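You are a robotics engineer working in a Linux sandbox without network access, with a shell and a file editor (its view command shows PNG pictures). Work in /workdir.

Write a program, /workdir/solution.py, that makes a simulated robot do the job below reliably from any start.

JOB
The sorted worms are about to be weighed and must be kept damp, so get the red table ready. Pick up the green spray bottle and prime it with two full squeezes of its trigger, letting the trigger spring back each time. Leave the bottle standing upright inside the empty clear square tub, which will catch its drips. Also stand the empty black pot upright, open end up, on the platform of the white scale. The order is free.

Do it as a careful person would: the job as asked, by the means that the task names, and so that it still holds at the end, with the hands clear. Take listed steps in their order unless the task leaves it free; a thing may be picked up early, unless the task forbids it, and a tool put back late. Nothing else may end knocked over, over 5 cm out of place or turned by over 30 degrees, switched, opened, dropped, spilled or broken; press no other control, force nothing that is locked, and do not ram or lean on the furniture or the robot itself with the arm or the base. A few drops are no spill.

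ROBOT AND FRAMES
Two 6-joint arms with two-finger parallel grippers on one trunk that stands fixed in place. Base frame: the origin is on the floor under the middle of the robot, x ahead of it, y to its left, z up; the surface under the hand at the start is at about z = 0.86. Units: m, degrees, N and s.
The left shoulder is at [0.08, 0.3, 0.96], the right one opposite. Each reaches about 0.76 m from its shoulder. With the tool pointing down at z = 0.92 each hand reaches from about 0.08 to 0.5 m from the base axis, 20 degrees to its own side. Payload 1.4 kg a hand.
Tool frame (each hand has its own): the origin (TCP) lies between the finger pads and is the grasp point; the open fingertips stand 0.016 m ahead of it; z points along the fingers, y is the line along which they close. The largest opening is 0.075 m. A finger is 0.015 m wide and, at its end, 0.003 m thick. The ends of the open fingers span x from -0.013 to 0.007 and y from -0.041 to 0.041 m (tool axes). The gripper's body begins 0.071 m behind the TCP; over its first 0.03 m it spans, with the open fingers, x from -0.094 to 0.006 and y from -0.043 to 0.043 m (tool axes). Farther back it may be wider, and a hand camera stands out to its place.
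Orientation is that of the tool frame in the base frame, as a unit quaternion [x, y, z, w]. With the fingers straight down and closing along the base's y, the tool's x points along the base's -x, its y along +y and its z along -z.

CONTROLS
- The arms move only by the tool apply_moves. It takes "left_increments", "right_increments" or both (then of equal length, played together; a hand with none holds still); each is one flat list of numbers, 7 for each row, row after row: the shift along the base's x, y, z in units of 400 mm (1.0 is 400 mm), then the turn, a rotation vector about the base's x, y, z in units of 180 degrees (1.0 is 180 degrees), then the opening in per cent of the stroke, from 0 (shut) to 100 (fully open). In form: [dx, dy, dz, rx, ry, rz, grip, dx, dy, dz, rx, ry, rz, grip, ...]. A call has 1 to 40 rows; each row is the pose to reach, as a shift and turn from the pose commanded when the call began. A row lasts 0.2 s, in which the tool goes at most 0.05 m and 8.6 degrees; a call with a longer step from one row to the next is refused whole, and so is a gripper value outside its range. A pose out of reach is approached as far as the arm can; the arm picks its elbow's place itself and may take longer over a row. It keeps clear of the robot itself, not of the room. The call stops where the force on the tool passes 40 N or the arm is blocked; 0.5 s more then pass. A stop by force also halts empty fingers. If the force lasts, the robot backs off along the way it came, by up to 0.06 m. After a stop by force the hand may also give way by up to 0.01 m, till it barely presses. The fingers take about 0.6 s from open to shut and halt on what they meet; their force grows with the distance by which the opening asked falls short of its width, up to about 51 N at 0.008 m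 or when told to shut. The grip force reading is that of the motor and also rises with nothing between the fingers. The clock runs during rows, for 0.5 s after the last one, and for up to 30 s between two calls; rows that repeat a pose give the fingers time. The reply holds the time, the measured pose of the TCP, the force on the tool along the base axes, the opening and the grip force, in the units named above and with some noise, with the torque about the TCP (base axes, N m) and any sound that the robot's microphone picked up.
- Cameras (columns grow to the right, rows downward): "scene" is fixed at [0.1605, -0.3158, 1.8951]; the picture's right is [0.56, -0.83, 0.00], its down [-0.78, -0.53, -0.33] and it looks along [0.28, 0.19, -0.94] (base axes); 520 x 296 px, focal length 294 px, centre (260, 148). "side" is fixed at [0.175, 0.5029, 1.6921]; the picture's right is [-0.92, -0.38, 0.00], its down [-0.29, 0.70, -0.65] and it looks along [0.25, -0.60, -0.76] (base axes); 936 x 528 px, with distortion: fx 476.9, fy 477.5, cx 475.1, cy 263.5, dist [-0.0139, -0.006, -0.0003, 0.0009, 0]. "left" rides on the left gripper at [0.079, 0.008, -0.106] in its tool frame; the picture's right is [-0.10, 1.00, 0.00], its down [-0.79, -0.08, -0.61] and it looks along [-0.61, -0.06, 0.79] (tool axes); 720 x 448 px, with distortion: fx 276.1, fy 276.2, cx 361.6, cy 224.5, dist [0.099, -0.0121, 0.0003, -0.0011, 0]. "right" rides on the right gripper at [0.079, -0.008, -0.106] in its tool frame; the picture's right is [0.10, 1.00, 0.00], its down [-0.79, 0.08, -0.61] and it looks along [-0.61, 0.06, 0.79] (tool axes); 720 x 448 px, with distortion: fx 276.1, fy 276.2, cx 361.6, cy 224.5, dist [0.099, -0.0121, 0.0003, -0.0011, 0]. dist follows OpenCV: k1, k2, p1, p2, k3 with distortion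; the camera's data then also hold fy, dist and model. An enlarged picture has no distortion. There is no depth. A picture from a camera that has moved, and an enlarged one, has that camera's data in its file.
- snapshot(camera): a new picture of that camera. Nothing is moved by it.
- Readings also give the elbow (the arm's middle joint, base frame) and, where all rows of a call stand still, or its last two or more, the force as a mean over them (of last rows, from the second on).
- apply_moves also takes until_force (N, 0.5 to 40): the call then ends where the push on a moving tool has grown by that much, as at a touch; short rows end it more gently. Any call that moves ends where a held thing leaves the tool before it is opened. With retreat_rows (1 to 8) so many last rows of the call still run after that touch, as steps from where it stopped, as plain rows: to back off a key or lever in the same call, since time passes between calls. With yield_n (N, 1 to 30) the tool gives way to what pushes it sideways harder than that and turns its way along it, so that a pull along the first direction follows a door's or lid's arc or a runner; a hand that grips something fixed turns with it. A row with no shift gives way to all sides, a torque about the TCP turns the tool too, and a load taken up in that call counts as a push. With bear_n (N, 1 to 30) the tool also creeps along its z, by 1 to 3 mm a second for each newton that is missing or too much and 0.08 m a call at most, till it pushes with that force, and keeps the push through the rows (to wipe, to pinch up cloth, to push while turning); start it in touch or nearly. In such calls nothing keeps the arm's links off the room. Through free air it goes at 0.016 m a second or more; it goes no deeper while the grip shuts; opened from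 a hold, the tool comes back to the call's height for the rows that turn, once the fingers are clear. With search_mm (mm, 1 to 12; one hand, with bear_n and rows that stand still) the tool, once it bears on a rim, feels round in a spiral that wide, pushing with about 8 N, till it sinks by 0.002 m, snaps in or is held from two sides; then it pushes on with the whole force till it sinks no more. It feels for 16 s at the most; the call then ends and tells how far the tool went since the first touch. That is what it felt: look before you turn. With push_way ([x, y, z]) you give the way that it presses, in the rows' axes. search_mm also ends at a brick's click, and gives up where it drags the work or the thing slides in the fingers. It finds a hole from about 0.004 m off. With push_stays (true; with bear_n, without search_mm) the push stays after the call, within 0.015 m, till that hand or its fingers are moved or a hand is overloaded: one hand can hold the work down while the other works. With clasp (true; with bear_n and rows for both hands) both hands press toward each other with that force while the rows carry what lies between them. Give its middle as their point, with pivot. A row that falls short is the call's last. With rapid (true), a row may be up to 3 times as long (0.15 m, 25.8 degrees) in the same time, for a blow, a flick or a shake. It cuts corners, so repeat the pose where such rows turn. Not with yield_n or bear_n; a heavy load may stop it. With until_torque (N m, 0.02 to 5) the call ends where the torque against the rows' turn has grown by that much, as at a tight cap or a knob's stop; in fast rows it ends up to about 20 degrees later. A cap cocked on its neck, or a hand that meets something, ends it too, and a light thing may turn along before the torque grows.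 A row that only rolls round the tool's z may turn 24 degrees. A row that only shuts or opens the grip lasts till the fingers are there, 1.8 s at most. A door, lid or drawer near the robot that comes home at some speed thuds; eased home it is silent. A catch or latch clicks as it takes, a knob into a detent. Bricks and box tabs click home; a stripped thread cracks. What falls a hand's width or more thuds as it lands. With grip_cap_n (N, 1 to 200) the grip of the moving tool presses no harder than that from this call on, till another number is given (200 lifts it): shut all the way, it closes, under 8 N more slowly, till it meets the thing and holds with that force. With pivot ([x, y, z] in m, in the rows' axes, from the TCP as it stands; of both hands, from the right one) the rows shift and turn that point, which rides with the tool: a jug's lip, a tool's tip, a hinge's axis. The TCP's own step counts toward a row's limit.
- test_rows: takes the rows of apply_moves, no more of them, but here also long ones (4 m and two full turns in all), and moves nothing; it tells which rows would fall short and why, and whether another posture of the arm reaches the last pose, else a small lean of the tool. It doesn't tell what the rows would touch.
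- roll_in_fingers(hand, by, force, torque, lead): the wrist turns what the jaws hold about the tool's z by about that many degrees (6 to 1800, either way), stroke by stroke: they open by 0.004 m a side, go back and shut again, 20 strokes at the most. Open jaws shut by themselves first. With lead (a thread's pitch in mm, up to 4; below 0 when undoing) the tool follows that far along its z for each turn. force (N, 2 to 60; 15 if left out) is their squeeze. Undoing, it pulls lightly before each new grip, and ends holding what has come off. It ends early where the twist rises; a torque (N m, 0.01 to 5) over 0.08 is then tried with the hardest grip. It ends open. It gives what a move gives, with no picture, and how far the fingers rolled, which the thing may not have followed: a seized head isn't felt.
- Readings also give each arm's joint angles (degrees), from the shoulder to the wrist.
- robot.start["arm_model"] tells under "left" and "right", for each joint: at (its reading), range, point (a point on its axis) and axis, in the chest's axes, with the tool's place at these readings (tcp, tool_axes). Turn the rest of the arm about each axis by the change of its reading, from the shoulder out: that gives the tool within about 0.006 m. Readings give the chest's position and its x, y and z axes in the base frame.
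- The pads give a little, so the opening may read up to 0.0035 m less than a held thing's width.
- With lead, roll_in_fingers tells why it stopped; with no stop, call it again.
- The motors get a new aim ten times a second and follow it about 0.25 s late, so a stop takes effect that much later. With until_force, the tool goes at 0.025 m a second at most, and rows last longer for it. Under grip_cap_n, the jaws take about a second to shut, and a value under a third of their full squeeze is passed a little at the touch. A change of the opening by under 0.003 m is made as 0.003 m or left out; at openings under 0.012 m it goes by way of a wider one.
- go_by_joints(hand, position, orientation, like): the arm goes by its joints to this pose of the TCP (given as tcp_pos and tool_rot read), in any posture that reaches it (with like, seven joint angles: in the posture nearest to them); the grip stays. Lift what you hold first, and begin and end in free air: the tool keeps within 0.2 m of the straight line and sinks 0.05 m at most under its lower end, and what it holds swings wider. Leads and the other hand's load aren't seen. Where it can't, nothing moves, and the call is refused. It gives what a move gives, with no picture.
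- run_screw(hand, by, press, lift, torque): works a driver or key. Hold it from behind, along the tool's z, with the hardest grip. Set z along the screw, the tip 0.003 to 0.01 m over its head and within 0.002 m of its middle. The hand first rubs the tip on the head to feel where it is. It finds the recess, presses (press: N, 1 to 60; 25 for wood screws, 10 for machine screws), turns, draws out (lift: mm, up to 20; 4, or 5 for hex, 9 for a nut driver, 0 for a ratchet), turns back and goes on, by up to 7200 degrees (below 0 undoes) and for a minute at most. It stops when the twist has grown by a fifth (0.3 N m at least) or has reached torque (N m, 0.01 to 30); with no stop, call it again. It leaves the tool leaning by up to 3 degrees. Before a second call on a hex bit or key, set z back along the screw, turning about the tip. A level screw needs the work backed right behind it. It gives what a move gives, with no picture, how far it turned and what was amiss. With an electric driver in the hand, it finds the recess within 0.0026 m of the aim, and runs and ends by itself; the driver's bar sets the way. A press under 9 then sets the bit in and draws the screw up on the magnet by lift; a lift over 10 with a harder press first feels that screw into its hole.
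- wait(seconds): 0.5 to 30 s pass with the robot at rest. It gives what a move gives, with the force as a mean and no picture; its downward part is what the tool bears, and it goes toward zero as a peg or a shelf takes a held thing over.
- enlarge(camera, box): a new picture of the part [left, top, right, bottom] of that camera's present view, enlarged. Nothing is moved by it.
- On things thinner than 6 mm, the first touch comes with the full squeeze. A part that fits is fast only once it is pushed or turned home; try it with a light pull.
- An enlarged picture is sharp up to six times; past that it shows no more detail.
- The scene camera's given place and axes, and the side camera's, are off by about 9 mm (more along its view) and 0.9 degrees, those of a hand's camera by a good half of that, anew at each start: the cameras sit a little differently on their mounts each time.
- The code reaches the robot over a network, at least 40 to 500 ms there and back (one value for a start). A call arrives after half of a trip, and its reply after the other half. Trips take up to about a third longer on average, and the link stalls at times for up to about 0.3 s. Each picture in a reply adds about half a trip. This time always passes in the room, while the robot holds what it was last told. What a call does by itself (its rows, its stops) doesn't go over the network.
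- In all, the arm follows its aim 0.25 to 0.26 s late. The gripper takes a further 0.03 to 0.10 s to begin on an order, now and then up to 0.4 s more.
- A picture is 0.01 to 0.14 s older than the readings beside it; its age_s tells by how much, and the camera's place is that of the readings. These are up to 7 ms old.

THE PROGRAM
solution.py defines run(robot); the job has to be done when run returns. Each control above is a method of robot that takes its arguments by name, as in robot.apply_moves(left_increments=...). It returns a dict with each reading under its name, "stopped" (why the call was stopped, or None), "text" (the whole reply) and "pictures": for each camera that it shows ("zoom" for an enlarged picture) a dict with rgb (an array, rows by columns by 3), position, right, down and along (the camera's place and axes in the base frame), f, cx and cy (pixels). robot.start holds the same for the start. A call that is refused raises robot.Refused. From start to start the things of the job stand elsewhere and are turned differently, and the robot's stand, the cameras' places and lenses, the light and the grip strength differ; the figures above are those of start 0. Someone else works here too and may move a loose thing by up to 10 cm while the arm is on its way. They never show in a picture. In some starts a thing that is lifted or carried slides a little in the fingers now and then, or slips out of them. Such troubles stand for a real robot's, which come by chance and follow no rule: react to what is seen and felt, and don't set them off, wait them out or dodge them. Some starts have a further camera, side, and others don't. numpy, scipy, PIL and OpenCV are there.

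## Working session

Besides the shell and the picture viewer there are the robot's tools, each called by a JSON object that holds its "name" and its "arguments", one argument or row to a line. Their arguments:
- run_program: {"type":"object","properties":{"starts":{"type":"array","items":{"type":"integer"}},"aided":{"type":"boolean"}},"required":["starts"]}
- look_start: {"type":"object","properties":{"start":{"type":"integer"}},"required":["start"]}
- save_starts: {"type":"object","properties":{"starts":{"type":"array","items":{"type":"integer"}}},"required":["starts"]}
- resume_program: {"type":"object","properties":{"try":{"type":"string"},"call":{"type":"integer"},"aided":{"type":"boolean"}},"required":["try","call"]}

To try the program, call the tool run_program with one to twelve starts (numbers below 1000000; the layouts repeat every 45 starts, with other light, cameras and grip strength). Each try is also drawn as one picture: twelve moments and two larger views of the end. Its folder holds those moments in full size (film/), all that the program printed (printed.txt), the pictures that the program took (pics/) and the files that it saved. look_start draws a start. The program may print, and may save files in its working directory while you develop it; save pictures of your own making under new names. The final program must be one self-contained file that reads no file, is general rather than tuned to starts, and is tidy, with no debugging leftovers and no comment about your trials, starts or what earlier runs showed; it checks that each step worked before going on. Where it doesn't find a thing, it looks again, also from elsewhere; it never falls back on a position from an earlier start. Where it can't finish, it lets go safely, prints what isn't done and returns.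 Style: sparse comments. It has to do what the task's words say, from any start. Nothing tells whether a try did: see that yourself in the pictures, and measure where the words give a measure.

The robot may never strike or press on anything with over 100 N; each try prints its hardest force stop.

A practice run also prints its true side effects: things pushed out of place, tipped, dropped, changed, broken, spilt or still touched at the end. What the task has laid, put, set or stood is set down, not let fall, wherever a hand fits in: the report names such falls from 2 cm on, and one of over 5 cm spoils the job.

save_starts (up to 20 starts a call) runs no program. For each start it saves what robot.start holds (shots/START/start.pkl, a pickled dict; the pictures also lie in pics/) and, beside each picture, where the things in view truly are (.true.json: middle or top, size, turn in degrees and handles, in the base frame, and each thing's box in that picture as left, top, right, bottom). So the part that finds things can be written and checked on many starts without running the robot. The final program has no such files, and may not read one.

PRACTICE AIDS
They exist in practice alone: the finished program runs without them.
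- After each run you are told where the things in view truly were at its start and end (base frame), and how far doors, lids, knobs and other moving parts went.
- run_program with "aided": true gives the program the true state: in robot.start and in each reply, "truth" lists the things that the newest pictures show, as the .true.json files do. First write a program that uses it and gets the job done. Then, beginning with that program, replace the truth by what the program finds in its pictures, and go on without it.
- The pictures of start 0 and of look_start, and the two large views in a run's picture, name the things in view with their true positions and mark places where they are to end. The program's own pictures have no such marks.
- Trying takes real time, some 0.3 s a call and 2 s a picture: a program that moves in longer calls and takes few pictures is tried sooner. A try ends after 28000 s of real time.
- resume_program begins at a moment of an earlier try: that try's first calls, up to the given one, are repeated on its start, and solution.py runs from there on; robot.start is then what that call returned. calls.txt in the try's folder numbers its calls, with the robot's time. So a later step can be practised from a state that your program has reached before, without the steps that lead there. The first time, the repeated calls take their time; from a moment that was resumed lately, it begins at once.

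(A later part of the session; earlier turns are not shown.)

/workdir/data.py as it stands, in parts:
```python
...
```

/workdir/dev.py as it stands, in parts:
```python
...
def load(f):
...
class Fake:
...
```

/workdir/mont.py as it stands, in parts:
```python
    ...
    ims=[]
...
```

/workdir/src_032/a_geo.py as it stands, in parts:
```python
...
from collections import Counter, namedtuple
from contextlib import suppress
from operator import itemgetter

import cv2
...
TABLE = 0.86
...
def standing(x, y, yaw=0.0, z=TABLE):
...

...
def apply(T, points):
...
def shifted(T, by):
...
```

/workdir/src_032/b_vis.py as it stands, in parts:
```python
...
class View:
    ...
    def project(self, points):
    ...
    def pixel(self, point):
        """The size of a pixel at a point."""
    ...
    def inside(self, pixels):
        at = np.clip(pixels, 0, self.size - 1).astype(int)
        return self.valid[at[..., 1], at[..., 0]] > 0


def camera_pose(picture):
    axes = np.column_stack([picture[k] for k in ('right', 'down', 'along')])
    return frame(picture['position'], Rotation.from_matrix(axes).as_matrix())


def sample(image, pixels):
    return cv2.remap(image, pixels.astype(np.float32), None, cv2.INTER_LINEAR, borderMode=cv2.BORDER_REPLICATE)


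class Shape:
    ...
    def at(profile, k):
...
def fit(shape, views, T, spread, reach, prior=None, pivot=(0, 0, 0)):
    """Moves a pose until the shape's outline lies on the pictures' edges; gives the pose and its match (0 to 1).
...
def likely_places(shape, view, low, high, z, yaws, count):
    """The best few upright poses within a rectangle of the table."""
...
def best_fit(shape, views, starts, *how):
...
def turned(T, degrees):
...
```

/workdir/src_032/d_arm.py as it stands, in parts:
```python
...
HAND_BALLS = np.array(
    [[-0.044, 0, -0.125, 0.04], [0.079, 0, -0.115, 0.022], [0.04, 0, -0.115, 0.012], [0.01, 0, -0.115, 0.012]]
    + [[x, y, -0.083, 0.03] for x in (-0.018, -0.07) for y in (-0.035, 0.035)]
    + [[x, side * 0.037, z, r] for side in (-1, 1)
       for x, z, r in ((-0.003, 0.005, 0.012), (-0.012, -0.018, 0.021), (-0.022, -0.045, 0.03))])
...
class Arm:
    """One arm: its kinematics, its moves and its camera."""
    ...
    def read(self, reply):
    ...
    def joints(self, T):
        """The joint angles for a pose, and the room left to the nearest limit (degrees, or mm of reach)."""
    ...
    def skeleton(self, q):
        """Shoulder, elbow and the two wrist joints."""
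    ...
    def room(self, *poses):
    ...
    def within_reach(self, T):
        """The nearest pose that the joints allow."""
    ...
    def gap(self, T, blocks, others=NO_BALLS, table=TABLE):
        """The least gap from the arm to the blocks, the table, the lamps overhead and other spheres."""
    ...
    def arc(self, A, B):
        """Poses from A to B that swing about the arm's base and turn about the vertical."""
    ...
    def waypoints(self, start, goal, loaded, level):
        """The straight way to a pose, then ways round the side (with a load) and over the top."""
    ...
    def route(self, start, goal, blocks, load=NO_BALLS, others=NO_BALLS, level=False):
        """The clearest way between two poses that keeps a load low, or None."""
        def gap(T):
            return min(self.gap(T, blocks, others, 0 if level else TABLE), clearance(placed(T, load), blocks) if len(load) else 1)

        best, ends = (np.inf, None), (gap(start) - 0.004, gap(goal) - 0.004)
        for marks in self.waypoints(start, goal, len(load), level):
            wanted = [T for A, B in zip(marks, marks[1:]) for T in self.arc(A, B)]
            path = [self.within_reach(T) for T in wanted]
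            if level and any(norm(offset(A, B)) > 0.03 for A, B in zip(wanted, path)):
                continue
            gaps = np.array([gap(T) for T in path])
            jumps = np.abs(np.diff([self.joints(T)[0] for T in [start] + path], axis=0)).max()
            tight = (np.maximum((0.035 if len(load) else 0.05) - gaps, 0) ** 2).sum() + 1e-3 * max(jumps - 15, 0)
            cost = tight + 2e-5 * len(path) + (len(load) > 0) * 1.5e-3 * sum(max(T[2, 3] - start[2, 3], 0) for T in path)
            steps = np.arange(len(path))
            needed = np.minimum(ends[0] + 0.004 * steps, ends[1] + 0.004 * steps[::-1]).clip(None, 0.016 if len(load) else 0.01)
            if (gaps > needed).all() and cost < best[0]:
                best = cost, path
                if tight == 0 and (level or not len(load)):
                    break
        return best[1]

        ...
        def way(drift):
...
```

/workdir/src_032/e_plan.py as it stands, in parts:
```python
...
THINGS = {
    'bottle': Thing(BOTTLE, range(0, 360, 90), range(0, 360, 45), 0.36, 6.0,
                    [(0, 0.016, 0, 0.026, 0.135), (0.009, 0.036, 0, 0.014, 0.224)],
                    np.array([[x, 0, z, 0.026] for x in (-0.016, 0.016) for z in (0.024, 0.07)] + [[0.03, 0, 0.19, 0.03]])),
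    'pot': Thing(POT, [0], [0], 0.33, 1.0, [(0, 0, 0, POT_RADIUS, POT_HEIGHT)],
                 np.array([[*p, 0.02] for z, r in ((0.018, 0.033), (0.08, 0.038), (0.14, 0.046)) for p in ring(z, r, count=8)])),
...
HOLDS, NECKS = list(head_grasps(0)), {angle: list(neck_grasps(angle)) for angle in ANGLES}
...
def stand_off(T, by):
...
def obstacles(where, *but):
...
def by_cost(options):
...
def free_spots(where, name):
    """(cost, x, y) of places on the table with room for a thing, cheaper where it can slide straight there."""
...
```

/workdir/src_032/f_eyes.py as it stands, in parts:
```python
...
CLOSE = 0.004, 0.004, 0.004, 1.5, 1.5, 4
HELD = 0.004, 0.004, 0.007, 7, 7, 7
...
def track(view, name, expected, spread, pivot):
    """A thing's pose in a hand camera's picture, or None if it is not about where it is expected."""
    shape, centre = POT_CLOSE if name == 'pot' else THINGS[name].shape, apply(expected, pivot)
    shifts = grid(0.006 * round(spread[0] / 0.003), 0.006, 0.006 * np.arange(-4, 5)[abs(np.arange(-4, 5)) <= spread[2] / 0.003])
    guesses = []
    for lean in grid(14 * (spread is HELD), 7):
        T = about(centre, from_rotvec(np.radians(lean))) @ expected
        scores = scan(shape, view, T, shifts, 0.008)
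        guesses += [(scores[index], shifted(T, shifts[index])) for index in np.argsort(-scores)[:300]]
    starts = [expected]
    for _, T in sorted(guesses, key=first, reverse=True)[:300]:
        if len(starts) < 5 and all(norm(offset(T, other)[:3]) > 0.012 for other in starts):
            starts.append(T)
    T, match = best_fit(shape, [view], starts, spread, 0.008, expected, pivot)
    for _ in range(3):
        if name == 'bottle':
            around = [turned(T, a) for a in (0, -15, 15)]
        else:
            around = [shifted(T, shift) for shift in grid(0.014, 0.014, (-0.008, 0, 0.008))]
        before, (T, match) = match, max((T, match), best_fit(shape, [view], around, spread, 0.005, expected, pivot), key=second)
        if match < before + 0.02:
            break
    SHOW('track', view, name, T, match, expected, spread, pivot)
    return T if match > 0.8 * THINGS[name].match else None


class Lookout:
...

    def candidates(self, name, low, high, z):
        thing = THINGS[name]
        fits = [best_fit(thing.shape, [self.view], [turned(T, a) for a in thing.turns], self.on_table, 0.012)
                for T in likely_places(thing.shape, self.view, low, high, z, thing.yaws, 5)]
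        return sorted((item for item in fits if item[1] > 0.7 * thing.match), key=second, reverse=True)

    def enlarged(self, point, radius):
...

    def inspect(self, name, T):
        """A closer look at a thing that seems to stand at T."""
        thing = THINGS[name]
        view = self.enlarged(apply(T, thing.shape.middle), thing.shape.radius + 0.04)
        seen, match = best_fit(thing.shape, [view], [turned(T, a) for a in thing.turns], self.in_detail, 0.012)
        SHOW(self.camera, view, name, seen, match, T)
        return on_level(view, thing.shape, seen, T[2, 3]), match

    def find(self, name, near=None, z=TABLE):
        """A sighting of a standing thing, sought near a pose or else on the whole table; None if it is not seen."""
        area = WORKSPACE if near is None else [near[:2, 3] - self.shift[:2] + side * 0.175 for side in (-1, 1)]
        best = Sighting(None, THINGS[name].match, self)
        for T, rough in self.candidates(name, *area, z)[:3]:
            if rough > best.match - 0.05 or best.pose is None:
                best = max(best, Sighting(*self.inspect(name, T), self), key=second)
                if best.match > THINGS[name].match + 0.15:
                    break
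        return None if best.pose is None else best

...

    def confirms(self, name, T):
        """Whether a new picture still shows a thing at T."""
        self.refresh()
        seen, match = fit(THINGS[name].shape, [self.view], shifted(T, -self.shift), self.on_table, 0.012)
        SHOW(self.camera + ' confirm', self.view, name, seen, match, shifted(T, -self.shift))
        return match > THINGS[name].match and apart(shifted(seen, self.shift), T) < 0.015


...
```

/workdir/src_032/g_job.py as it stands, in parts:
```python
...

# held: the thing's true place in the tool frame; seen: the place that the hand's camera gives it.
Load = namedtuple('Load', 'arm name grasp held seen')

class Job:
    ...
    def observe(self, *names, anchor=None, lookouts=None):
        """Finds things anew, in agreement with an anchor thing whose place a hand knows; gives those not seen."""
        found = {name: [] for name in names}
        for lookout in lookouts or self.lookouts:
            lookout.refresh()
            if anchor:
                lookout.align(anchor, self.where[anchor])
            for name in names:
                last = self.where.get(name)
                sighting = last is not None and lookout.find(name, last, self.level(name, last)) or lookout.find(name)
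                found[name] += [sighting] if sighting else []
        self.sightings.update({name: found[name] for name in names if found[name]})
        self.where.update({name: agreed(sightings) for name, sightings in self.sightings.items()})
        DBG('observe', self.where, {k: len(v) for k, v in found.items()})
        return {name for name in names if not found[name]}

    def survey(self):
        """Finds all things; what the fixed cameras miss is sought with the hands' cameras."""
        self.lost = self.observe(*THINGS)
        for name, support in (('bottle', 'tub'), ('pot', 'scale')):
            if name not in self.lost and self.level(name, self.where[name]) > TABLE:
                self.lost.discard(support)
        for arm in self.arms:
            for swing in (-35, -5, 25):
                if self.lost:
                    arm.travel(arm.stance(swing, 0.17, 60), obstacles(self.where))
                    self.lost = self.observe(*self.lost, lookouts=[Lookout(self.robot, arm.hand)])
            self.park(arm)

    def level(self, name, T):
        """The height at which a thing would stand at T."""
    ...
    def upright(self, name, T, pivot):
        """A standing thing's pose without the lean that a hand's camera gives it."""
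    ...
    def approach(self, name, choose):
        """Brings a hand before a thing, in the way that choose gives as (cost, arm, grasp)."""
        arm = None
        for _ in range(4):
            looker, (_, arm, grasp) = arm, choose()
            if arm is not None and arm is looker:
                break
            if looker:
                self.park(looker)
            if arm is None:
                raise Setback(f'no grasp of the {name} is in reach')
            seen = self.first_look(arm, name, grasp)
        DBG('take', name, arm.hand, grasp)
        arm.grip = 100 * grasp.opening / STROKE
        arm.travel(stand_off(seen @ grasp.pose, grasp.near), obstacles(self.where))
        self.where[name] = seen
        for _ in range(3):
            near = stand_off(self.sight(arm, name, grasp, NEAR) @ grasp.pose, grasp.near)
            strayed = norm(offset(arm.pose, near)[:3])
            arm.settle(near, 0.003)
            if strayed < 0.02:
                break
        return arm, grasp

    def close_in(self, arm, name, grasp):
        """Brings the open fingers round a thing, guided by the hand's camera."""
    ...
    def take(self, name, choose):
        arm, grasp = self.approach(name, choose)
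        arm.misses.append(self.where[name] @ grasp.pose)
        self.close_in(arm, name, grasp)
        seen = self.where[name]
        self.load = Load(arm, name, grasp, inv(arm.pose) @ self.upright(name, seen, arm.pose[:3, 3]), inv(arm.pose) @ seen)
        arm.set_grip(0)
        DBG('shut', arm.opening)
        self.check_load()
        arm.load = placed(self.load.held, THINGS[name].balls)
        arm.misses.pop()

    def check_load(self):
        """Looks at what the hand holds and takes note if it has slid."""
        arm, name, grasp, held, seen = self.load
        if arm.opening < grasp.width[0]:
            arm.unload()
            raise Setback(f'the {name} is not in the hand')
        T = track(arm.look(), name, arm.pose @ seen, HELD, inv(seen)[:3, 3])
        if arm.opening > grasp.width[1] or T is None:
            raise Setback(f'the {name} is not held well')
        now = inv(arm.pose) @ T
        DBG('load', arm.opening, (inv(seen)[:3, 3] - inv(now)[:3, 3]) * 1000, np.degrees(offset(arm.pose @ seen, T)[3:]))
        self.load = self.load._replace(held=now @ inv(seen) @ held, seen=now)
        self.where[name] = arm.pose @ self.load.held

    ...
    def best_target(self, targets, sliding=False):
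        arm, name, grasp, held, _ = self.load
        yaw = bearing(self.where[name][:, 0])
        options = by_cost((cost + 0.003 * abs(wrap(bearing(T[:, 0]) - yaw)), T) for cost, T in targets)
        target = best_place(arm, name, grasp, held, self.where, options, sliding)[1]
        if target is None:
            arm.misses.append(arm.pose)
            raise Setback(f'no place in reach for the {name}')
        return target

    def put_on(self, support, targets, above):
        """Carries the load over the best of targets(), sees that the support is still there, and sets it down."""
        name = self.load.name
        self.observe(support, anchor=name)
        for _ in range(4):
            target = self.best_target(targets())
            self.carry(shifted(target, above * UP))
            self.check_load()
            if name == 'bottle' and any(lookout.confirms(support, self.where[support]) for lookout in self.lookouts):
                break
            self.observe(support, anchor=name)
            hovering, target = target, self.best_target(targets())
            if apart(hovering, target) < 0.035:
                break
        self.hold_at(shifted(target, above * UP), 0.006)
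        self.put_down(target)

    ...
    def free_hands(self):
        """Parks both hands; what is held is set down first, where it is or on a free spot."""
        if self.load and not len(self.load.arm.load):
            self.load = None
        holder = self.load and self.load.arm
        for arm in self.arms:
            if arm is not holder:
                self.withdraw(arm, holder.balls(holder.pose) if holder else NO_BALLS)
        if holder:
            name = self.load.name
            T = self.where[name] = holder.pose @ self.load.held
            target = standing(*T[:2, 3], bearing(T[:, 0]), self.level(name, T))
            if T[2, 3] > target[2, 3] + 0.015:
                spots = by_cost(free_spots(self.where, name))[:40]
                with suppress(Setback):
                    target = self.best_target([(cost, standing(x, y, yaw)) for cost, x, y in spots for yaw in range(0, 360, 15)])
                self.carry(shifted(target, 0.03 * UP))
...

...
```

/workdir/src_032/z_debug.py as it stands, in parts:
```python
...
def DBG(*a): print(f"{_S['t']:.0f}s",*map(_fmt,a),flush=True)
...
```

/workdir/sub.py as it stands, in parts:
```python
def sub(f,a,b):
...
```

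```bash
cd /workdir; cat dev.py; sed -n 1,22p runs/032_start47/log.txt | cut -c1-200
```

```text
import glob,json,pickle,sys,os,time
for _f in sorted(glob.glob('/workdir/src/[a-y]_*.py')): exec(compile(open(_f).read(),_f,'exec'))
from mont import mont
from data import dataset,pic
np.set_printoptions(precision=4,suppress=True,linewidth=200)
def load(f):
    p=json.load(open(f[:-4]+'.json')); p['rgb']=cv2.imread(f)[:,:,::-1].copy(); return p
def shot(n): return pickle.load(open(f'/workdir/shots/{n}/start.pkl','rb'))
SHOTS=sorted(int(d) for d in os.listdir('/workdir/shots') if os.path.exists(f'/workdir/shots/{d}/start.pkl'))
def hand_pose(o,h): return frame(o[h+'_tcp_pos'],Rotation.from_quat(o[h+'_tool_rot']).as_matrix())
def draw(view,items,k=1,crop=None):
    im=np.clip(view.rgb[:,:,::-1],0,255).astype(np.uint8).copy()
    if k!=1: im=cv2.resize(im,None,fx=k,fy=k,interpolation=cv2.INTER_CUBIC)
    for j,(shape,T) in enumerate(items):
        X,n,c=shape.outline(view,T,4/k)
        for u in view.project(apply(T,X)):
            if abs(u).max()<5000: cv2.circle(im,tuple(np.round((u+.5)*k-.5).astype(int).tolist()),1 if k>1.5 else 0,[(255,255,0),(255,0,255),(255,0,0),(0,255,255)][j%4],-1)
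    if crop:
        shape,T=items[0]; u=view.project(apply(T,shape.middle))*k; h=crop*shape.radius/view.pixel(apply(T,shape.middle))*k
        im=cv2.warpAffine(im,np.array([[150/h,0,150-u[0]*150/h],[0,150/h,150-u[1]*150/h]]),(300,300),flags=cv2.INTER_AREA)
    return im
def truth_poses(T):
    if isinstance(T,list): T={t['name']:t for t in T}
    o={}
    if 'water mister' in T:
        b=T['water mister']; c=np.array(b['centre'])+0.01*spin('z',b['yaw'])[:,0]; o['bottle']=standing(c[0],c[1],b['yaw']+180)
    if 'black pot' in T: o['pot']=standing(*T['black pot']['centre'][:2])
    if 'scale platform' in T: o['scale']=standing(*T['scale platform']['top'][:2],T['scale']['yaw'] if 'scale' in T else T['scale platform']['yaw'])@frame((0,-.023,0))
    if 'clear weighing tub' in T: o['tub']=standing(*T['clear weighing tub']['centre'][:2],T['clear weighing tub']['yaw'])
    return o
SH=dict(bottle=BOTTLE,pot=POT,scale=SCALE,tub=TUB); LONG=dict(bottle='water mister',pot='black pot',scale='scale platform',tub='clear weighing tub')
def all_sets(): return list(dataset('009*'))+list(dataset('010*'))
def LOG(*a): pass
def DBG(*a): pass
class Fake:
    def __init__(s,n): s.start=shot(n)
def layout(n):
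    tr=[]
    for c in('scene','side','left','right'): tr+=json.load(open(f'/workdir/shots/{n}/pics/000_{c}.true.json'))['things']
    return truth_poses(tr)
def SHOW(*a): pass
    truth water [0.821, -0.161, 0.972] -67.0 0 [0.86, 1.085]
    truth black [0.439, 0.328, 0.936] -95.0 0 [0.86, 1.013]
24s calibrate left 0.9075 [ 4.9 -4.8  5.8]
33s calibrate right 0.9 [ -2.3  -1.  -11.2]
   #1 scene bottle 0.73 (0.806,-0.180,0.853 y113 t0) d[-0.6 -3.4 -7.4]
   #2 scene pot 0.65 (0.429,0.317,0.858 y-4 t0) d[-1.4 -3.  -2.1]
   #3 scene scale 0.98 (0.582,0.037,0.854 y22 t0) d[ 0.6 -0.4 -6.1]
   #4 scene tub 0.91 (0.507,-0.254,0.847 y18 t1) d[  0.9  -3.9 -12.8]
   #5 side bottle 0.82 (0.823,-0.160,0.866 y113 t0) d[-3.6 -2.   5.7]
   #6 side pot 0.66 (0.438,0.331,0.874 y-7 t0) d[ -2.  -12.1  13.5]
   #7 side scale 0.97 (0.594,0.054,0.871 y23 t1) d[-2.5 -3.9  7.7]
   #8 side tub 0.97 (0.522,-0.234,0.865 y19 t0) d[-1.1 -0.9  4.2]
33s observe {bottle:(0.820,-0.163,0.860 y113 t0) pot:(0.437,0.336,0.860 y-7 t0) scale:(0.592,0.053,0.863 y22 t0) tub:(0.518,-0.238,0.861 y19 t0)} {bottle:2 pot:2 scale:2 tub:2}
   #9 track bottle 0.71 (0.823,-0.161,0.858 y110 t2) d[ 2.8  1.7 -2.1]
   #10 scene align bottle 0.68 (0.806,-0.180,0.852 y113 t1) d[ 4.9 -0.6 -8.5]
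53s align scene bottle 0.6791 [19.2 12.3  0. ]
   #11 side align bottle 0.82 (0.823,-0.159,0.866 y112 t0) d[-5.9 -0.8  5.9]
53s align side bottle 0.8242 [-4.4 -8.2  0. ]
53s observe {bottle:(0.822,-0.166,0.860 y110 t0) pot:(0.441,0.332,0.860 y-7 t0) scale:(0.596,0.050,0.862 y22 t0) tub:(0.522,-0.239,0.860 y19 t0)} {}
53s take bottle right z0.142 a-100 p-9
Setback: the right arm has no clear way
   #12 scene bottle 0.70 (0.806,-0.180,0.852 y113 t1) d[ 1.  -4.3 -8.1]
```

```bash
cd /workdir && ls runs/032_start47/ | grep -v '^v[0-9]' ; python3 - <<'E'
import glob,re,numpy as np
for f in sorted(glob.glob('runs/0*/log.txt')):
    L=open(f).read().split('\n'); pos={}; touched=set()
    for l in L:
        m=re.match(r'\s+truth (water|black) \[(.*?)\]',l)
        if m:
            p=np.array(eval(m[2])); k=m[1]
            if k in pos and k not in touched and np.linalg.norm(p-pos[k])>.02: print(f,k,pos[k],p)
            pos[k]=p
        if 'grasp error' in l or ' shut ' in l: touched.add(cur)
        m=re.search(r'take (bottle|pot)',l)
        if m: cur={'bottle':'water','pot':'black'}[m[1]]
    obs=[l for l in L if ' observe {' in l]
    for name in('scale','tub'):
        P=[np.array(eval(re.search(name+r':\(([-\d.]+,[-\d.]+)',l)[1])) for l in obs if name+':(' in l]
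        if P and max(np.linalg.norm(a-b) for a,b in zip(P,P[1:]+P[-1:]))>.045: print(f,name,[tuple(a.round(2).tolist()) for a in P][:12])
E
```

```text
calls.txt
film
film.png
log.txt
moves.pkl
pics
printed.txt
solution.py
runs/023_start12/log.txt black [0.449 0.197 0.937] [0.422 0.209 0.936]
runs/028_start1/log.txt water [ 0.826 -0.174  0.973] [ 0.781 -0.174  0.973]
runs/028_start1/log.txt water [ 0.781 -0.174  0.973] [ 0.72  -0.174  0.973]
runs/028_start1/log.txt water [ 0.72  -0.174  0.973] [ 0.7   -0.165  0.973]
runs/028_start1/log.txt water [ 0.7   -0.165  0.973] [ 0.698 -0.212  0.974]
runs/028_start1/log.txt water [ 0.699 -0.213  0.974] [ 0.823 -0.165  0.973]
runs/028_start1/log.txt water [ 0.824 -0.166  0.973] [ 0.78  -0.174  0.972]
runs/028_start1/log.txt water [ 0.78  -0.174  0.972] [ 0.72  -0.175  0.972]
runs/028_start1/log.txt water [ 0.72  -0.175  0.972] [ 0.701 -0.167  0.973]
runs/028_start1/log.txt water [ 0.701 -0.167  0.973] [ 0.699 -0.211  0.974]
runs/028_start1/log.txt water [ 0.699 -0.211  0.974] [ 0.823 -0.166  0.973]
runs/028_start1/log.txt water [ 0.824 -0.166  0.973] [ 0.781 -0.174  0.972]
runs/028_start1/log.txt water [ 0.781 -0.174  0.972] [ 0.72  -0.174  0.972]
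runs/028_start1/log.txt water [ 0.72  -0.174  0.972] [ 0.698 -0.164  0.974]
runs/028_start1/log.txt water [ 0.698 -0.164  0.974] [ 0.698 -0.213  0.973]
runs/028_start1/log.txt water [ 0.698 -0.214  0.973] [ 0.823 -0.167  0.973]
runs/030_start40/log.txt black [0.663 0.349 0.936] [0.74  0.316 0.936]
runs/030_start6/log.txt black [0.443 0.186 0.936] [0.479 0.122 0.936]
runs/030_start6/log.txt scale [(0.74, 0.13), (0.75, 0.14), (0.74, 0.14), (0.74, 0.14), (0.76, 0.14), (0.76, 0.14), (0.76, 0.14), (0.76, 0.14), (0.75, 0.14), (0.72, 0.12), (0.74, 0.16), (0.73, 0.16)]
runs/030_start6/log.txt tub [(0.5, -0.31), (0.51, -0.3), (0.5, -0.29), (0.5, -0.29), (0.51, -0.29), (0.51, -0.29), (0.51, -0.29), (0.51, -0.29), (0.51, -0.3), (0.48, -0.31), (0.49, -0.27), (0.49, -0.27)]
runs/030_start8/log.txt black [0.583 0.282 0.936] [0.673 0.285 0.936]
runs/030_start9/log.txt black [0.391 0.546 0.936] [0.361 0.491 0.936]
runs/031_start15/log.txt tub [(0.52, -0.27), (0.54, -0.28), (0.55, -0.28), (0.55, -0.28), (0.54, -0.27), (0.55, -0.28), (0.49, -0.3), (0.48, -0.29), (0.48, -0.29), (0.48, -0.29), (0.48, -0.29), (0.48, -0.27)]
runs/031_start20/log.txt black [0.432 0.336 0.936] [0.489 0.338 0.936]
runs/031_start37/log.txt black [0.447 0.321 0.936] [0.514 0.368 0.936]
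runs/032_start32/log.txt scale [(0.73, 0.01), (0.75, 0.01), (0.73, 0.0), (0.74, 0.0), (0.74, 0.0), (0.74, -0.0), (0.73, 0.0), (0.48, -0.44), (0.48, -0.44), (0.48, -0.42), (0.46, -0.44), (0.46, -0.44)]
runs/032_start82/log.txt water [ 0.719 -0.113  0.972] [ 0.631 -0.127  0.972]
runs/032_start82/log.txt black [0.447 0.321 0.936] [0.488 0.268 0.936]
```

```bash
cd /workdir && export OMP_NUM_THREADS=1 OPENBLAS_NUM_THREADS=1 && cat > q1.py <<'E'
from dev import *
M=pickle.load(open('runs/032_start47/moves.pkl','rb'))
m=[m for m in M if m['t']<=53.5][-1]
v=pickle.load(open('runs/032_start47/v009.pkl','rb')); seen=v['T']
R=Arm(Fake(2),'right')
W=dict(bottle=standing(.822,-.166,110),pot=standing(.441,.332),scale=standing(.596,.05,22),tub=standing(.522,-.239,19))
g=NECKS[-100][1]; B=obstacles(W)
goal=stand_off(seen@g.pose,g.near); st=m['goal']
print(st[:3,3],goal[:3,3],R.room(st),R.room(goal),R.gap(st,B),R.gap(goal,B), R.gap(stand_off(W['bottle']@g.pose,g.near),B))
for marks in R.waypoints(st,goal,0,False):
    path=[R.within_reach(T) for A,Bb in zip(marks,marks[1:]) for T in R.arc(A,Bb)]
    print(np.round([R.gap(T,B)*1000 for T in path]))
E
python3 q1.py
```

```text
[ 0.6312 -0.2424  1.0426] [ 0.7384 -0.1799  1.0003] 68.71451933107137 35.38246436660386 0.06341742164432382 0.0074147969823024 0.005549761007657576
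[ 47.  31.  15.  -0. -15. -30. -16.   7.]
[81. 70. 59. 49. 38. 29. 19. 11. 16.  8.  7.  7.]
[ 67.  70.  74.  79.  87.  72.  59.  49.  38.  29.  19.  10.   2. -10. -22. -32. -12.   7.]
[83. 67. 47. 28. 36. 46. 56. 67. 79. 79. 70. 59. 45. 25. 10.  7.  7.]
[ 76.  86.  81.  79.  80.  85.  90.  96. 102.  98.  89.  79.  70.  62.  45.  28.  11.  -6. -21.  -7.   7.]
[84. 64. 43. 24.  6. -9. -4.  2. 10. 19. 30. 43. 56. 70. 77. 60. 46. 25. 10.  7.  7.]
[ 82.  75.  63.  56.  54.  57.  65.  67.  70.  74.  77.  82.  87.  93. 100.  91.  70.  48.  27.   6. -14.  -5.   7.]
[84. 65. 47. 33. 25. 25. 33. 16. 15. 17. 16.  7. -1. -4. -1.  8. 20. 45. 69. 77. 61. 47. 26. 10.  7.  7.]
[83. 70. 55. 44. 37. 36. 41. 38. 29. 28. 29. 30. 33. 37. 42. 48. 54. 73. 84. 96. 74. 52. 30.  8. -9. -2.  7.]
[ 83.  71.  57.  47.  43.  45.  52.  45.  40.  43.  53.  37.  22.   6.  -6. -11.  -7.  -3.  -3. -15. -18.   5.  28.  51.  75.  82.  63.  41.  21.   6.   6.   7.]
[83. 71. 57. 47. 43. 45. 52. 45. 40. 43. 53. 43. 34. 24. 16. 10.  7.  9. 15. 35. 55. 66. 80. 94. 72. 51. 29.  8. -7. -1.  7.]
```

```bash
cd /workdir && for s in 60 82 43 36; do echo == $s; grep -v 'TEXT stops' runs/032_start$s/log.txt | grep -B14 -A6 'not held well\|does not see' | grep -v '# *[0-9]* \(scene\|side\) ' | cut -c1-170; done
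```

```text
== 60
    truth water [0.699, -0.165, 0.973] -84.0 0 [0.86, 1.085]
   #16 track bottle 0.31 (0.705,-0.165,0.850 y102 t5) d[ 2.4 -2.  -0.8]
90s load 0.0297 [-1.8  1.4 -0.7] [-0. -1. -6.]
90s align scene bottle 0.51 [13.   3.6  0. ]
90s align side bottle 0.3923 [ 9.6 -3.7  0. ]
90s observe {bottle:(0.713,-0.175,0.860 y102 t1) pot:(0.495,0.316,0.860 y-1 t0) scale:(0.580,0.002,0.861 y-0 t0) tub:(0.541,-0.271,0.860 y-2 t0)} {scale:2 tub:2}
    truth water [0.465, 0.192, 1.011] -57.0 2 [0.897, 1.125]
   #23 track bottle 0.28 (0.472,0.189,0.896 y125 t4) d[ 1.5 -1.8 -1.7]
Setback: the bottle is not held well
120s lower -6 [0.9 2.6 5.5] [ 2.4 -1.5  0.1] [-3.6 -5.4  3.7]
121s lower -14 [1.  2.3 5. ] [ 2.8 -2.2  0.1] [-2.3 -0.5  7. ]
124s let go [ 0.3 -0.1  0. ]
== 82
32s observe {bottle:(0.728,-0.107,0.860 y-154 t0) pot:(0.448,0.320,0.861 y-3 t0) scale:(0.792,0.084,0.861 y78 t0) tub:(0.513,-0.161,0.860 y6 t0)} {bottle:2 pot:2 scale:2 
   #9 track bottle 0.63 (0.724,-0.104,0.853 y-155 t1) d[-4.3  2.4 -7.2]
59s align scene bottle 0.6957 [6.8 3.1 0. ]
59s align side bottle 0.6349 [-6.7 -0.9  0. ]
59s observe {bottle:(0.725,-0.106,0.860 y-155 t0) pot:(0.447,0.322,0.860 y-3 t0) scale:(0.791,0.084,0.861 y78 t0) tub:(0.510,-0.160,0.860 y6 t0)} {}
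59s take bottle right z0.143 a130 p-0
   #12 track bottle 0.51 (0.731,-0.109,0.856 y-153 t1) d[ 7.7 -5.3  3.4]
    truth water [0.719, -0.113, 0.972] 34.0 0 [0.86, 1.085]
   #13 track bottle 0.29 (0.730,-0.111,0.857 y-147 t1) d[-1.9 -1.6  0.8]
Setback: the right camera does not see the bottle where it was
87s let go [ 0.2 -0.3 -1. ]
--
    truth water [0.632, -0.127, 0.972] 88.0 0 [0.86, 1.085]
   #27 track bottle 0.30 (0.639,-0.113,0.858 y-91 t2) d[-0.7  2.1  2.4]
138s load 0.0304 [-0.7  0.2  2.4] [0.5 0.4 1.6]
138s align scene bottle 0.4966 [9.1 7.8 0. ]
138s align side bottle 0.4257 [-3.5  3.7  0. ]
138s observe {bottle:(0.635,-0.114,0.862 y-91 t1) pot:(0.450,0.327,0.860 y-3 t0) scale:(0.794,0.088,0.860 y78 t0) tub:(0.513,-0.161,0.860 y4 t0)} {scale:2 tub:2}
    truth water [0.575, 0.062, 0.973] -176.0 1 [0.86, 1.086]
   #34 track bottle 0.29 (0.576,0.063,0.863 y4 t2) d[ 7.  -2.   4.6]
Setback: the bottle is not held well
163s lower -6 [0.2 1.2 1.5] [ 0.  -0.3  0.1] [-3.2  2.6  3.1]
165s lower -14 [-0.1  1.   1.4] [ 0.1 -1.   0.3] [0.2 1.6 4.4]
168s let go [0.3 0.6 0.7]
== 43
    truth water [0.712, -0.114, 0.973] -114.0 1 [0.859, 1.086]
   #17 track bottle 0.29 (0.704,-0.121,0.882 y87 t3) d[-8.7 -7.2 -0.3]
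101s load 0.0317 [-2.3  2.3  0.4] [-1.8  2.6 -2.4]
101s align scene bottle 0.3686 [-42.3   1.8   0. ]
101s align side bottle 0.5585 [-17.6 -18.3   0. ]
101s observe {bottle:(0.687,-0.123,0.860 y87 t4) pot:(0.462,0.377,0.859 y-7 t0) scale:(0.755,0.084,0.860 y100 t0) tub:(0.480,-0.185,0.859 y59 t0)} {scale:2 tub:2}
    truth water [0.745, -0.15, 0.975] 155.0 7 [0.858, 1.092]
   #24 track bottle 0.25 (0.728,-0.155,0.868 y-12 t3) d[ 4.   7.  -2.7]
Setback: the bottle is not held well
128s lower -6 [-0.  -0.1  3.4] [ 0.9 -1.7 -0.2] [-2.8 -1.6  0.4]
130s lower -14 [-0.   0.4  3.1] [ 0.9 -1.9 -0.2] [7.5 3.9 3.7]
133s let go [-0.6 -1.   2.1]
== 36
    truth water [0.737, -0.284, 0.973] -46.0 1 [0.86, 1.085]
   #14 track bottle 0.39 (0.745,-0.294,0.862 y135 t2) d[-0.  -1.3  0.1]
68s load 0.0279 [-1.6 -0.4  0.1] [-0.2  0.6  0.1]
68s align scene bottle 0.7025 [ -0.3 -37.8   0. ]
68s align side bottle 0.6532 [ 5.8 -4.6  0. ]
68s observe {bottle:(0.743,-0.290,0.860 y135 t1) pot:(0.523,0.202,0.859 y2 t0) scale:(0.509,-0.119,0.861 y-63 t0) tub:(0.397,-0.470,0.860 y46 t0)} {scale:2 tub:2}
    truth water [0.693, -0.056, 0.973] -120.0 1 [0.86, 1.086]
   #21 track bottle 0.28 (0.688,-0.065,0.863 y61 t1) d[ 0.3  0.9 -1.3]
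Setback: the bottle is not held well
90s lower -6 [ 0.3 -1.5  0.2] [ 0.2 -0.6 -0.3] [-6.8 -4.8 -0.2]
91s lower -14 [ 0.1 -1.3 -0.3] [ 0.2 -0.7 -0.3] [-5.6 -4.9  3. ]
92s lower -22 [ 0.2 -1.5 -0.8] [ 0.  -1.1 -0.5] [-2.1 -1.4  4.2]
95s let go [-0.6  0.   1.4]
```

```bash
cd /workdir && awk '/take bottle right z0.205/{f=1} f' runs/032_start43/log.txt | grep -v 'TEXT stops' | head -60 | cut -c1-190
```

```text
157s take bottle right z0.205 a0 p6
   #36 track bottle 0.55 (0.739,-0.159,0.882 y-28 t5) d[ -1.8 -16.3  -2.2]
   #37 track bottle 0.50 (0.740,-0.159,0.883 y-28 t5) d[0.8 0.5 1. ]
169s grasp error [-0.  -1.9  0.9] [0.3 0.4 0.9]
171s shut 0.0238
    truth water [0.741, -0.167, 0.972] 152.0 0 [0.86, 1.085]
   #38 track bottle 0.50 (0.730,-0.155,0.882 y-27 t4) d[-9.4  5.  -1. ]
171s load 0.0238 [ 2.   0.2 -0.7] [1.6 3.2 0.1]
   #39 scene align bottle 0.23 (0.748,-0.168,0.847 y-30 t4) d[ -1.  -16.5 -13.1]
   #40 scene scale 0.95 (0.793,0.087,0.866 y99 t0) d[-2.7  1.   6.2]
   #41 scene tub 0.66 (0.516,-0.183,0.857 y58 t0) d[-0.1 -0.8 -2.8]
   #42 side align bottle 0.21 (0.743,-0.193,0.858 y-32 t9) d[ -9.6 -11.9  -1.5]
   #43 side scale 0.86 (0.780,0.088,0.850 y100 t1) d[ 4.8 -8.8 -9.3]
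   #44 side tub 0.98 (0.504,-0.177,0.855 y59 t0) d[ 0.9 -4.9 -4.1]
171s observe {bottle:(0.712,-0.163,0.860 y-27 t4) pot:(0.484,0.384,0.859 y-14 t0) scale:(0.778,0.089,0.860 y99 t0) tub:(0.501,-0.180,0.859 y59 t0)} {scale:2 tub:2}
    truth water [0.602, 0.014, 0.975] -102.0 9 [0.858, 1.092]
   #45 track bottle 0.55 (0.594,0.006,0.884 y80 t3) d[ 0.6 -5.9 -0.9]
187s load 0.0238 [-0.4  0.7 -0.5] [-1.5 -0.4  1.1]
    truth water [0.603, 0.019, 1.009] -102.0 9 [0.891, 1.128]
   #46 track bottle 0.54 (0.596,0.013,0.919 y80 t4) d[ 0.5 -0.3  0. ]
190s load 0.0238 [-0.   0.2  0. ] [-0.1 -0.2  0.2]
    truth water [0.602, 0.02, 1.011] -103.0 10 [0.892, 1.13]
   #47 track bottle 0.55 (0.595,0.027,0.896 y78 t10) d[-11.2  26.5  -1.7]
   #48 track bottle 0.55 (0.587,0.028,0.897 y78 t12) d[-8.3  1.2  0.5]
   #49 track bottle 0.39 (0.587,0.028,0.898 y78 t12) d[ 0.5 -0.5  0.9]
207s grasp error [ 0.1 -0.2  0.7] [-0.3  0.3  0. ]
  TEXT heard: click
209s squeezed 0.0452 True
    truth water [0.606, 0.02, 1.012] -104.0 10 [0.893, 1.131]
   #50 track bottle 0.41 (0.589,0.027,0.899 y77 t12) d[ 1.8 -1.1  1. ]
212s grasp error [ 0.7 -2.4  1.2] [ 0.8 -0.3 -1.2]
  TEXT heard: click
214s squeezed 0.0451 True
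217s let go [ 1.2  1.9 -2.1]
    truth water [0.606, 0.02, 1.013] -104.0 10 [0.894, 1.132]
   #51 track bottle 0.52 (0.597,0.019,0.923 y79 t6) d[-0.1  3.3  0.3]
226s load 0.0238 [-0.4 -0.1 -0. ] [ 1.   0.1 -0.5]
   #52 scene align bottle 0.45 (0.619,0.019,0.906 y75 t4) d[0.2 2.9 6.3]
226s align scene bottle 0.4517 [-10.4 -13.1   0. ]
   #53 scene tub 0.64 (0.516,-0.183,0.856 y58 t1) d[ 0.5  0.8 -3.7]
   #54 side align bottle 0.57 (0.588,0.037,0.897 y76 t11) d[-28.5  15.7  -3.3]
226s align side bottle 0.5717 [ 23.1 -36.1   0. ]
   #55 side tub 0.97 (0.504,-0.177,0.855 y59 t0) d[ 0.7 -5.5 -4.3]
226s observe {bottle:(0.610,0.005,0.900 y79 t2) pot:(0.497,0.363,0.859 y-14 t0) scale:(0.790,0.068,0.860 y99 t0) tub:(0.514,-0.200,0.860 y59 t0)} {tub:2}
    truth water [0.53, -0.176, 1.086] -132.0 9 [0.968, 1.204]
   #56 track bottle 0.52 (0.520,-0.180,0.994 y50 t6) d[0.9 2.4 0.4]
235s load 0.0238 [-0.1 -0.2  0.2] [ 0.8 -0.2  0.2]
   #57 scene confirm tub 0.77 (0.517,-0.183,0.860 y59 t0) d[-7.7  3.8 -0.1]
248s lower -6 [ 0.9 -0.  -3.4] [-0.  -1.2 -0. ] [-1.5  0.6  3.8]
250s lower -14 [-0.5 -0.1 -4. ] [ 0.3 -1.7  0.2] [-2.3 -0.9  5.7]
251s lower -22 [-0.2  0.9 -4.7] [ 0.7 -2.6  0.5] [-1.5  0.7  7.2]
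254s let go [ 0.2  0.4 -4.4]
   #58 scene bottle 0.56 (0.530,-0.159,0.864 y56 t1) d[ 0.4  2.9 -0.3]
   #59 scene pot 0.53 (0.501,0.385,0.851 y7 t0) d[ 0.7  0.5 -9.1]
   #60 scene scale 0.96 (0.793,0.087,0.866 y99 t0) d[-2.3  1.   5.8]
   #61 scene tub 0.98 (0.517,-0.182,0.859 y58 t1) d[ 0.1  0.3 -0.3]
   #62 side bottle 0.68 (0.517,-0.156,0.857 y56 t1) d[ 1.7 -7.7 -6.6]
   #63 side pot 0.57 (0.482,0.390,0.862 y-7 t0) d[-1.   1.3  3. ]
   #64 side scale 0.85 (0.780,0.088,0.850 y100 t0) d[ 5.1 -9.3 -9.6]
   #65 side tub 0.86 (0.504,-0.178,0.854 y59 t0) d[ 1.1 -5.8 -4.8]
```

```bash
cd /workdir && export OMP_NUM_THREADS=1 OPENBLAS_NUM_THREADS=1 && python3 - <<'E'
from sub import sub
sub('a_geo.py',"from contextlib import suppress\n","from contextlib import suppress\nfrom copy import copy\n")
sub('b_vis.py',"""        return self.valid[at[..., 1], at[..., 0]] > 0
""","""        return self.valid[at[..., 1], at[..., 0]] > 0

    def without(self, covers):
        \"\"\"The view, blind where bodies given as (corner points, margin) are in the way.\"\"\"
        view = copy(self)
        view.valid = self.valid.copy()
        for points, margin in covers:
            hull = cv2.convexHull(self.project(points).astype(np.int32))
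            cv2.fillConvexPoly(view.valid, hull, 0)
            cv2.polylines(view.valid, [hull], True, 0, int(2 * margin / self.pixel(points.mean(0))) + 1)
        return view
""")
sub('f_eyes.py',"""    def candidates(self, name, low, high, z):
        thing = THINGS[name]
        fits = [best_fit(thing.shape, [self.view], [turned(T, a) for a in thing.turns], self.on_table, 0.012)
                for T in likely_places(thing.shape, self.view, low, high, z, thing.yaws, 5)]
""","""    def masked(self, view, covers):
        return view.without([(points - self.shift, margin) for points, margin in covers])

    def candidates(self, name, low, high, z, covers=()):
        thing, view = THINGS[name], self.masked(self.view, covers)
        fits = [best_fit(thing.shape, [view], [turned(T, a) for a in thing.turns], self.on_table, 0.012)
                for T in likely_places(thing.shape, view, low, high, z, thing.yaws, 5)]
""")
sub('f_eyes.py',"""    def inspect(self, name, T):""","""    def inspect(self, name, T, covers):""")
sub('f_eyes.py',"""        view = self.enlarged(apply(T, thing.shape.middle), thing.shape.radius + 0.04)
        seen, match = best_fit(thing.shape, [view], [turned""","""        view = self.masked(self.enlarged(apply(T, thing.shape.middle), thing.shape.radius + 0.04), covers)
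        seen, match = best_fit(thing.shape, [view], [turned""")
sub('f_eyes.py',"def find(self, name, near=None, z=TABLE):","def find(self, name, covers, near=None, z=TABLE):")
sub('f_eyes.py',"self.candidates(name, *area, z)[:3]","self.candidates(name, *area, z, covers)[:3]")
sub('f_eyes.py',"self.inspect(name, T), self)","self.inspect(name, T, covers), self)")
sub('f_eyes.py',"def confirms(self, name, T):","def confirms(self, name, T, covers):")
sub('f_eyes.py',"fit(THINGS[name].shape, [self.view], shifted(T, -self.shift)","fit(THINGS[name].shape, [self.masked(self.view, covers)], shifted(T, -self.shift)")
sub('f_eyes.py',"return T if match > 0.8 * THINGS[name].match else None","return T if match > THINGS[name].match * (0.65 if spread in (CLOSE, HELD) else 0.8) else None")
sub('g_job.py',"""            for name in names:
                last = self.where.get(name)
                sighting = last is not None and lookout.find(name, last, self.level(name, last)) or lookout.find(name)
                found[name] += [sighting] if sighting else []
""","""            for name in names:
                found[name] += filter(None, [self.seek(lookout, name)])
""")
sub('g_job.py',"""    def survey(self):""","""    def seek(self, lookout, name):
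        \"\"\"A sighting of a thing; far from its last place only a clear one counts.\"\"\"
        covers = self.covers(name)
        if name in self.lost:
            return lookout.find(name, covers)
        last = self.where[name]
        near = lookout.find(name, covers, last, self.level(name, last))
        far = None if near else lookout.find(name, covers)
        return far if far and far.match > THINGS[name].match + 0.2 else near

    def covers(self, name):
        \"\"\"What may hide a thing or be taken for it: other things, and the arm that holds one.\"\"\"
        others = {'scale': ('bottle', 'pot', 'tub'), 'tub': ('bottle', 'pot')}.get(name, ())
        covers = [(apply(self.where[other], THINGS[other].shape.points), 0.008) for other in others if other not in self.lost]
        if self.load:
            arm = self.load.arm
            bones = arm.skeleton(arm.joints(arm.pose)[0])
            covers += [(bones[:2], 0.04), (bones[1:3], 0.04), (np.vstack([bones[2:], apply(arm.pose, HAND_BALLS[:, :3])]), 0.025)]
        return covers

    def survey(self):""")
sub('g_job.py',"lookout.confirms(support, self.where[support])","lookout.confirms(support, self.where[support], self.covers(support))")
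# approach failures count as misses
sub('g_job.py',"""        DBG('take', name, arm.hand, grasp)
""","""        DBG('take', name, arm.hand, grasp)
        arm.misses.append(self.where[name] @ grasp.pose)
""")
sub('g_job.py',"""        arm.misses.append(self.where[name] @ grasp.pose)
        self.close_in(arm, name, grasp)
        seen = self.where[name]
        self.load = Load(arm, name, grasp, inv(arm.pose) @ self.upright(name, seen, arm.pose[:3, 3]), inv(arm.pose) @ seen)
""","""        self.close_in(arm, name, grasp)
        seen = self.where[name]
        origin = self.upright(name, seen, arm.pose[:3, 3])
        self.load = Load(arm, name, grasp, inv(arm.pose) @ origin, inv(arm.pose) @ seen, origin)
""")
sub('g_job.py',"'arm name grasp held seen')","'arm name grasp held seen origin')")
sub('g_job.py',"the place that the hand's camera gives it.","the place that the hand's camera gives it; origin: where it stood.")
sub('g_job.py',"arm, name, grasp, held, seen = self.load\n","arm, name, grasp, held, seen, _ = self.load\n")
sub('g_job.py',"arm, name, grasp, held, _ = self.load\n","arm, name, grasp, held = self.load[:4]\n")
sub('g_job.py',"""                spots = by_cost(free_spots(self.where, name))[:40]
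""","""                target, spots = self.load.origin, list(free_spots(self.where, name))
""")
sub('d_arm.py',"""            needed = np.minimum(ends[0] + 0.004 * steps, ends[1] + 0.004 * steps[::-1]).clip(None, 0.016 if len(load) else 0.01)
""","""            needed = np.minimum(ends[0] + slope * steps, ends[1] + slope * steps[::-1]).clip(None, 4 * slope)
""")
sub('d_arm.py',"""        best, ends = (np.inf, None), (gap(start) - 0.004, gap(goal) - 0.004)
""","""        best, ends, slope = (np.inf, None), (gap(start) - 0.004, gap(goal) - 0.004), 0.004 if len(load) else 0.002
""")
E
python3 build.py && sed -n '/def observe/,/def level/p' src/g_job.py
```

```text
    def observe(self, *names, anchor=None, lookouts=None):
        """Finds things anew, in agreement with an anchor thing whose place a hand knows; gives those not seen."""
        found = {name: [] for name in names}
        for lookout in lookouts or self.lookouts:
            lookout.refresh()
            if anchor:
                lookout.align(anchor, self.where[anchor])
            for name in names:
                found[name] += filter(None, [self.seek(lookout, name)])
        self.sightings.update({name: found[name] for name in names if found[name]})
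        self.where.update({name: agreed(sightings) for name, sightings in self.sightings.items()})
        DBG('observe', self.where, {k: len(v) for k, v in found.items()})
        return {name for name in names if not found[name]}

    def seek(self, lookout, name):
        """A sighting of a thing; far from its last place only a clear one counts."""
        covers = self.covers(name)
        if name in self.lost:
            return lookout.find(name, covers)
        last = self.where[name]
        near = lookout.find(name, covers, last, self.level(name, last))
        far = None if near else lookout.find(name, covers)
        return far if far and far.match > THINGS[name].match + 0.2 else near

    def covers(self, name):
        """What may hide a thing or be taken for it: other things, and the arm that holds one."""
        others = {'scale': ('bottle', 'pot', 'tub'), 'tub': ('bottle', 'pot')}.get(name, ())
        covers = [(apply(self.where[other], THINGS[other].shape.points), 0.008) for other in others if other not in self.lost]
        if self.load:
            arm = self.load.arm
            bones = arm.skeleton(arm.joints(arm.pose)[0])
            covers += [(bones[:2], 0.04), (bones[1:3], 0.04), (np.vstack([bones[2:], apply(arm.pose, HAND_BALLS[:, :3])]), 0.025)]
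        return covers

    def survey(self):
        """Finds all things; what the fixed cameras miss is sought with the hands' cameras."""
        self.lost = self.observe(*THINGS)
        for name, support in (('bottle', 'tub'), ('pot', 'scale')):
            if name not in self.lost and self.level(name, self.where[name]) > TABLE:
                self.lost.discard(support)
        for arm in self.arms:
            for swing in (-35, -5, 25):
                if self.lost:
                    arm.travel(arm.stance(swing, 0.17, 60), obstacles(self.where))
                    self.lost = self.observe(*self.lost, lookouts=[Lookout(self.robot, arm.hand)])
            self.park(arm)

    def level(self, name, T):
```

```bash
cd /workdir && ls shots/*/pics/000_side.png | wc -l; ls -d shots/* | wc -l; for d in runs/03*_start*; do grep -q ' side ' $d/log.txt || echo noside $d; done
```

```text
53
53
```

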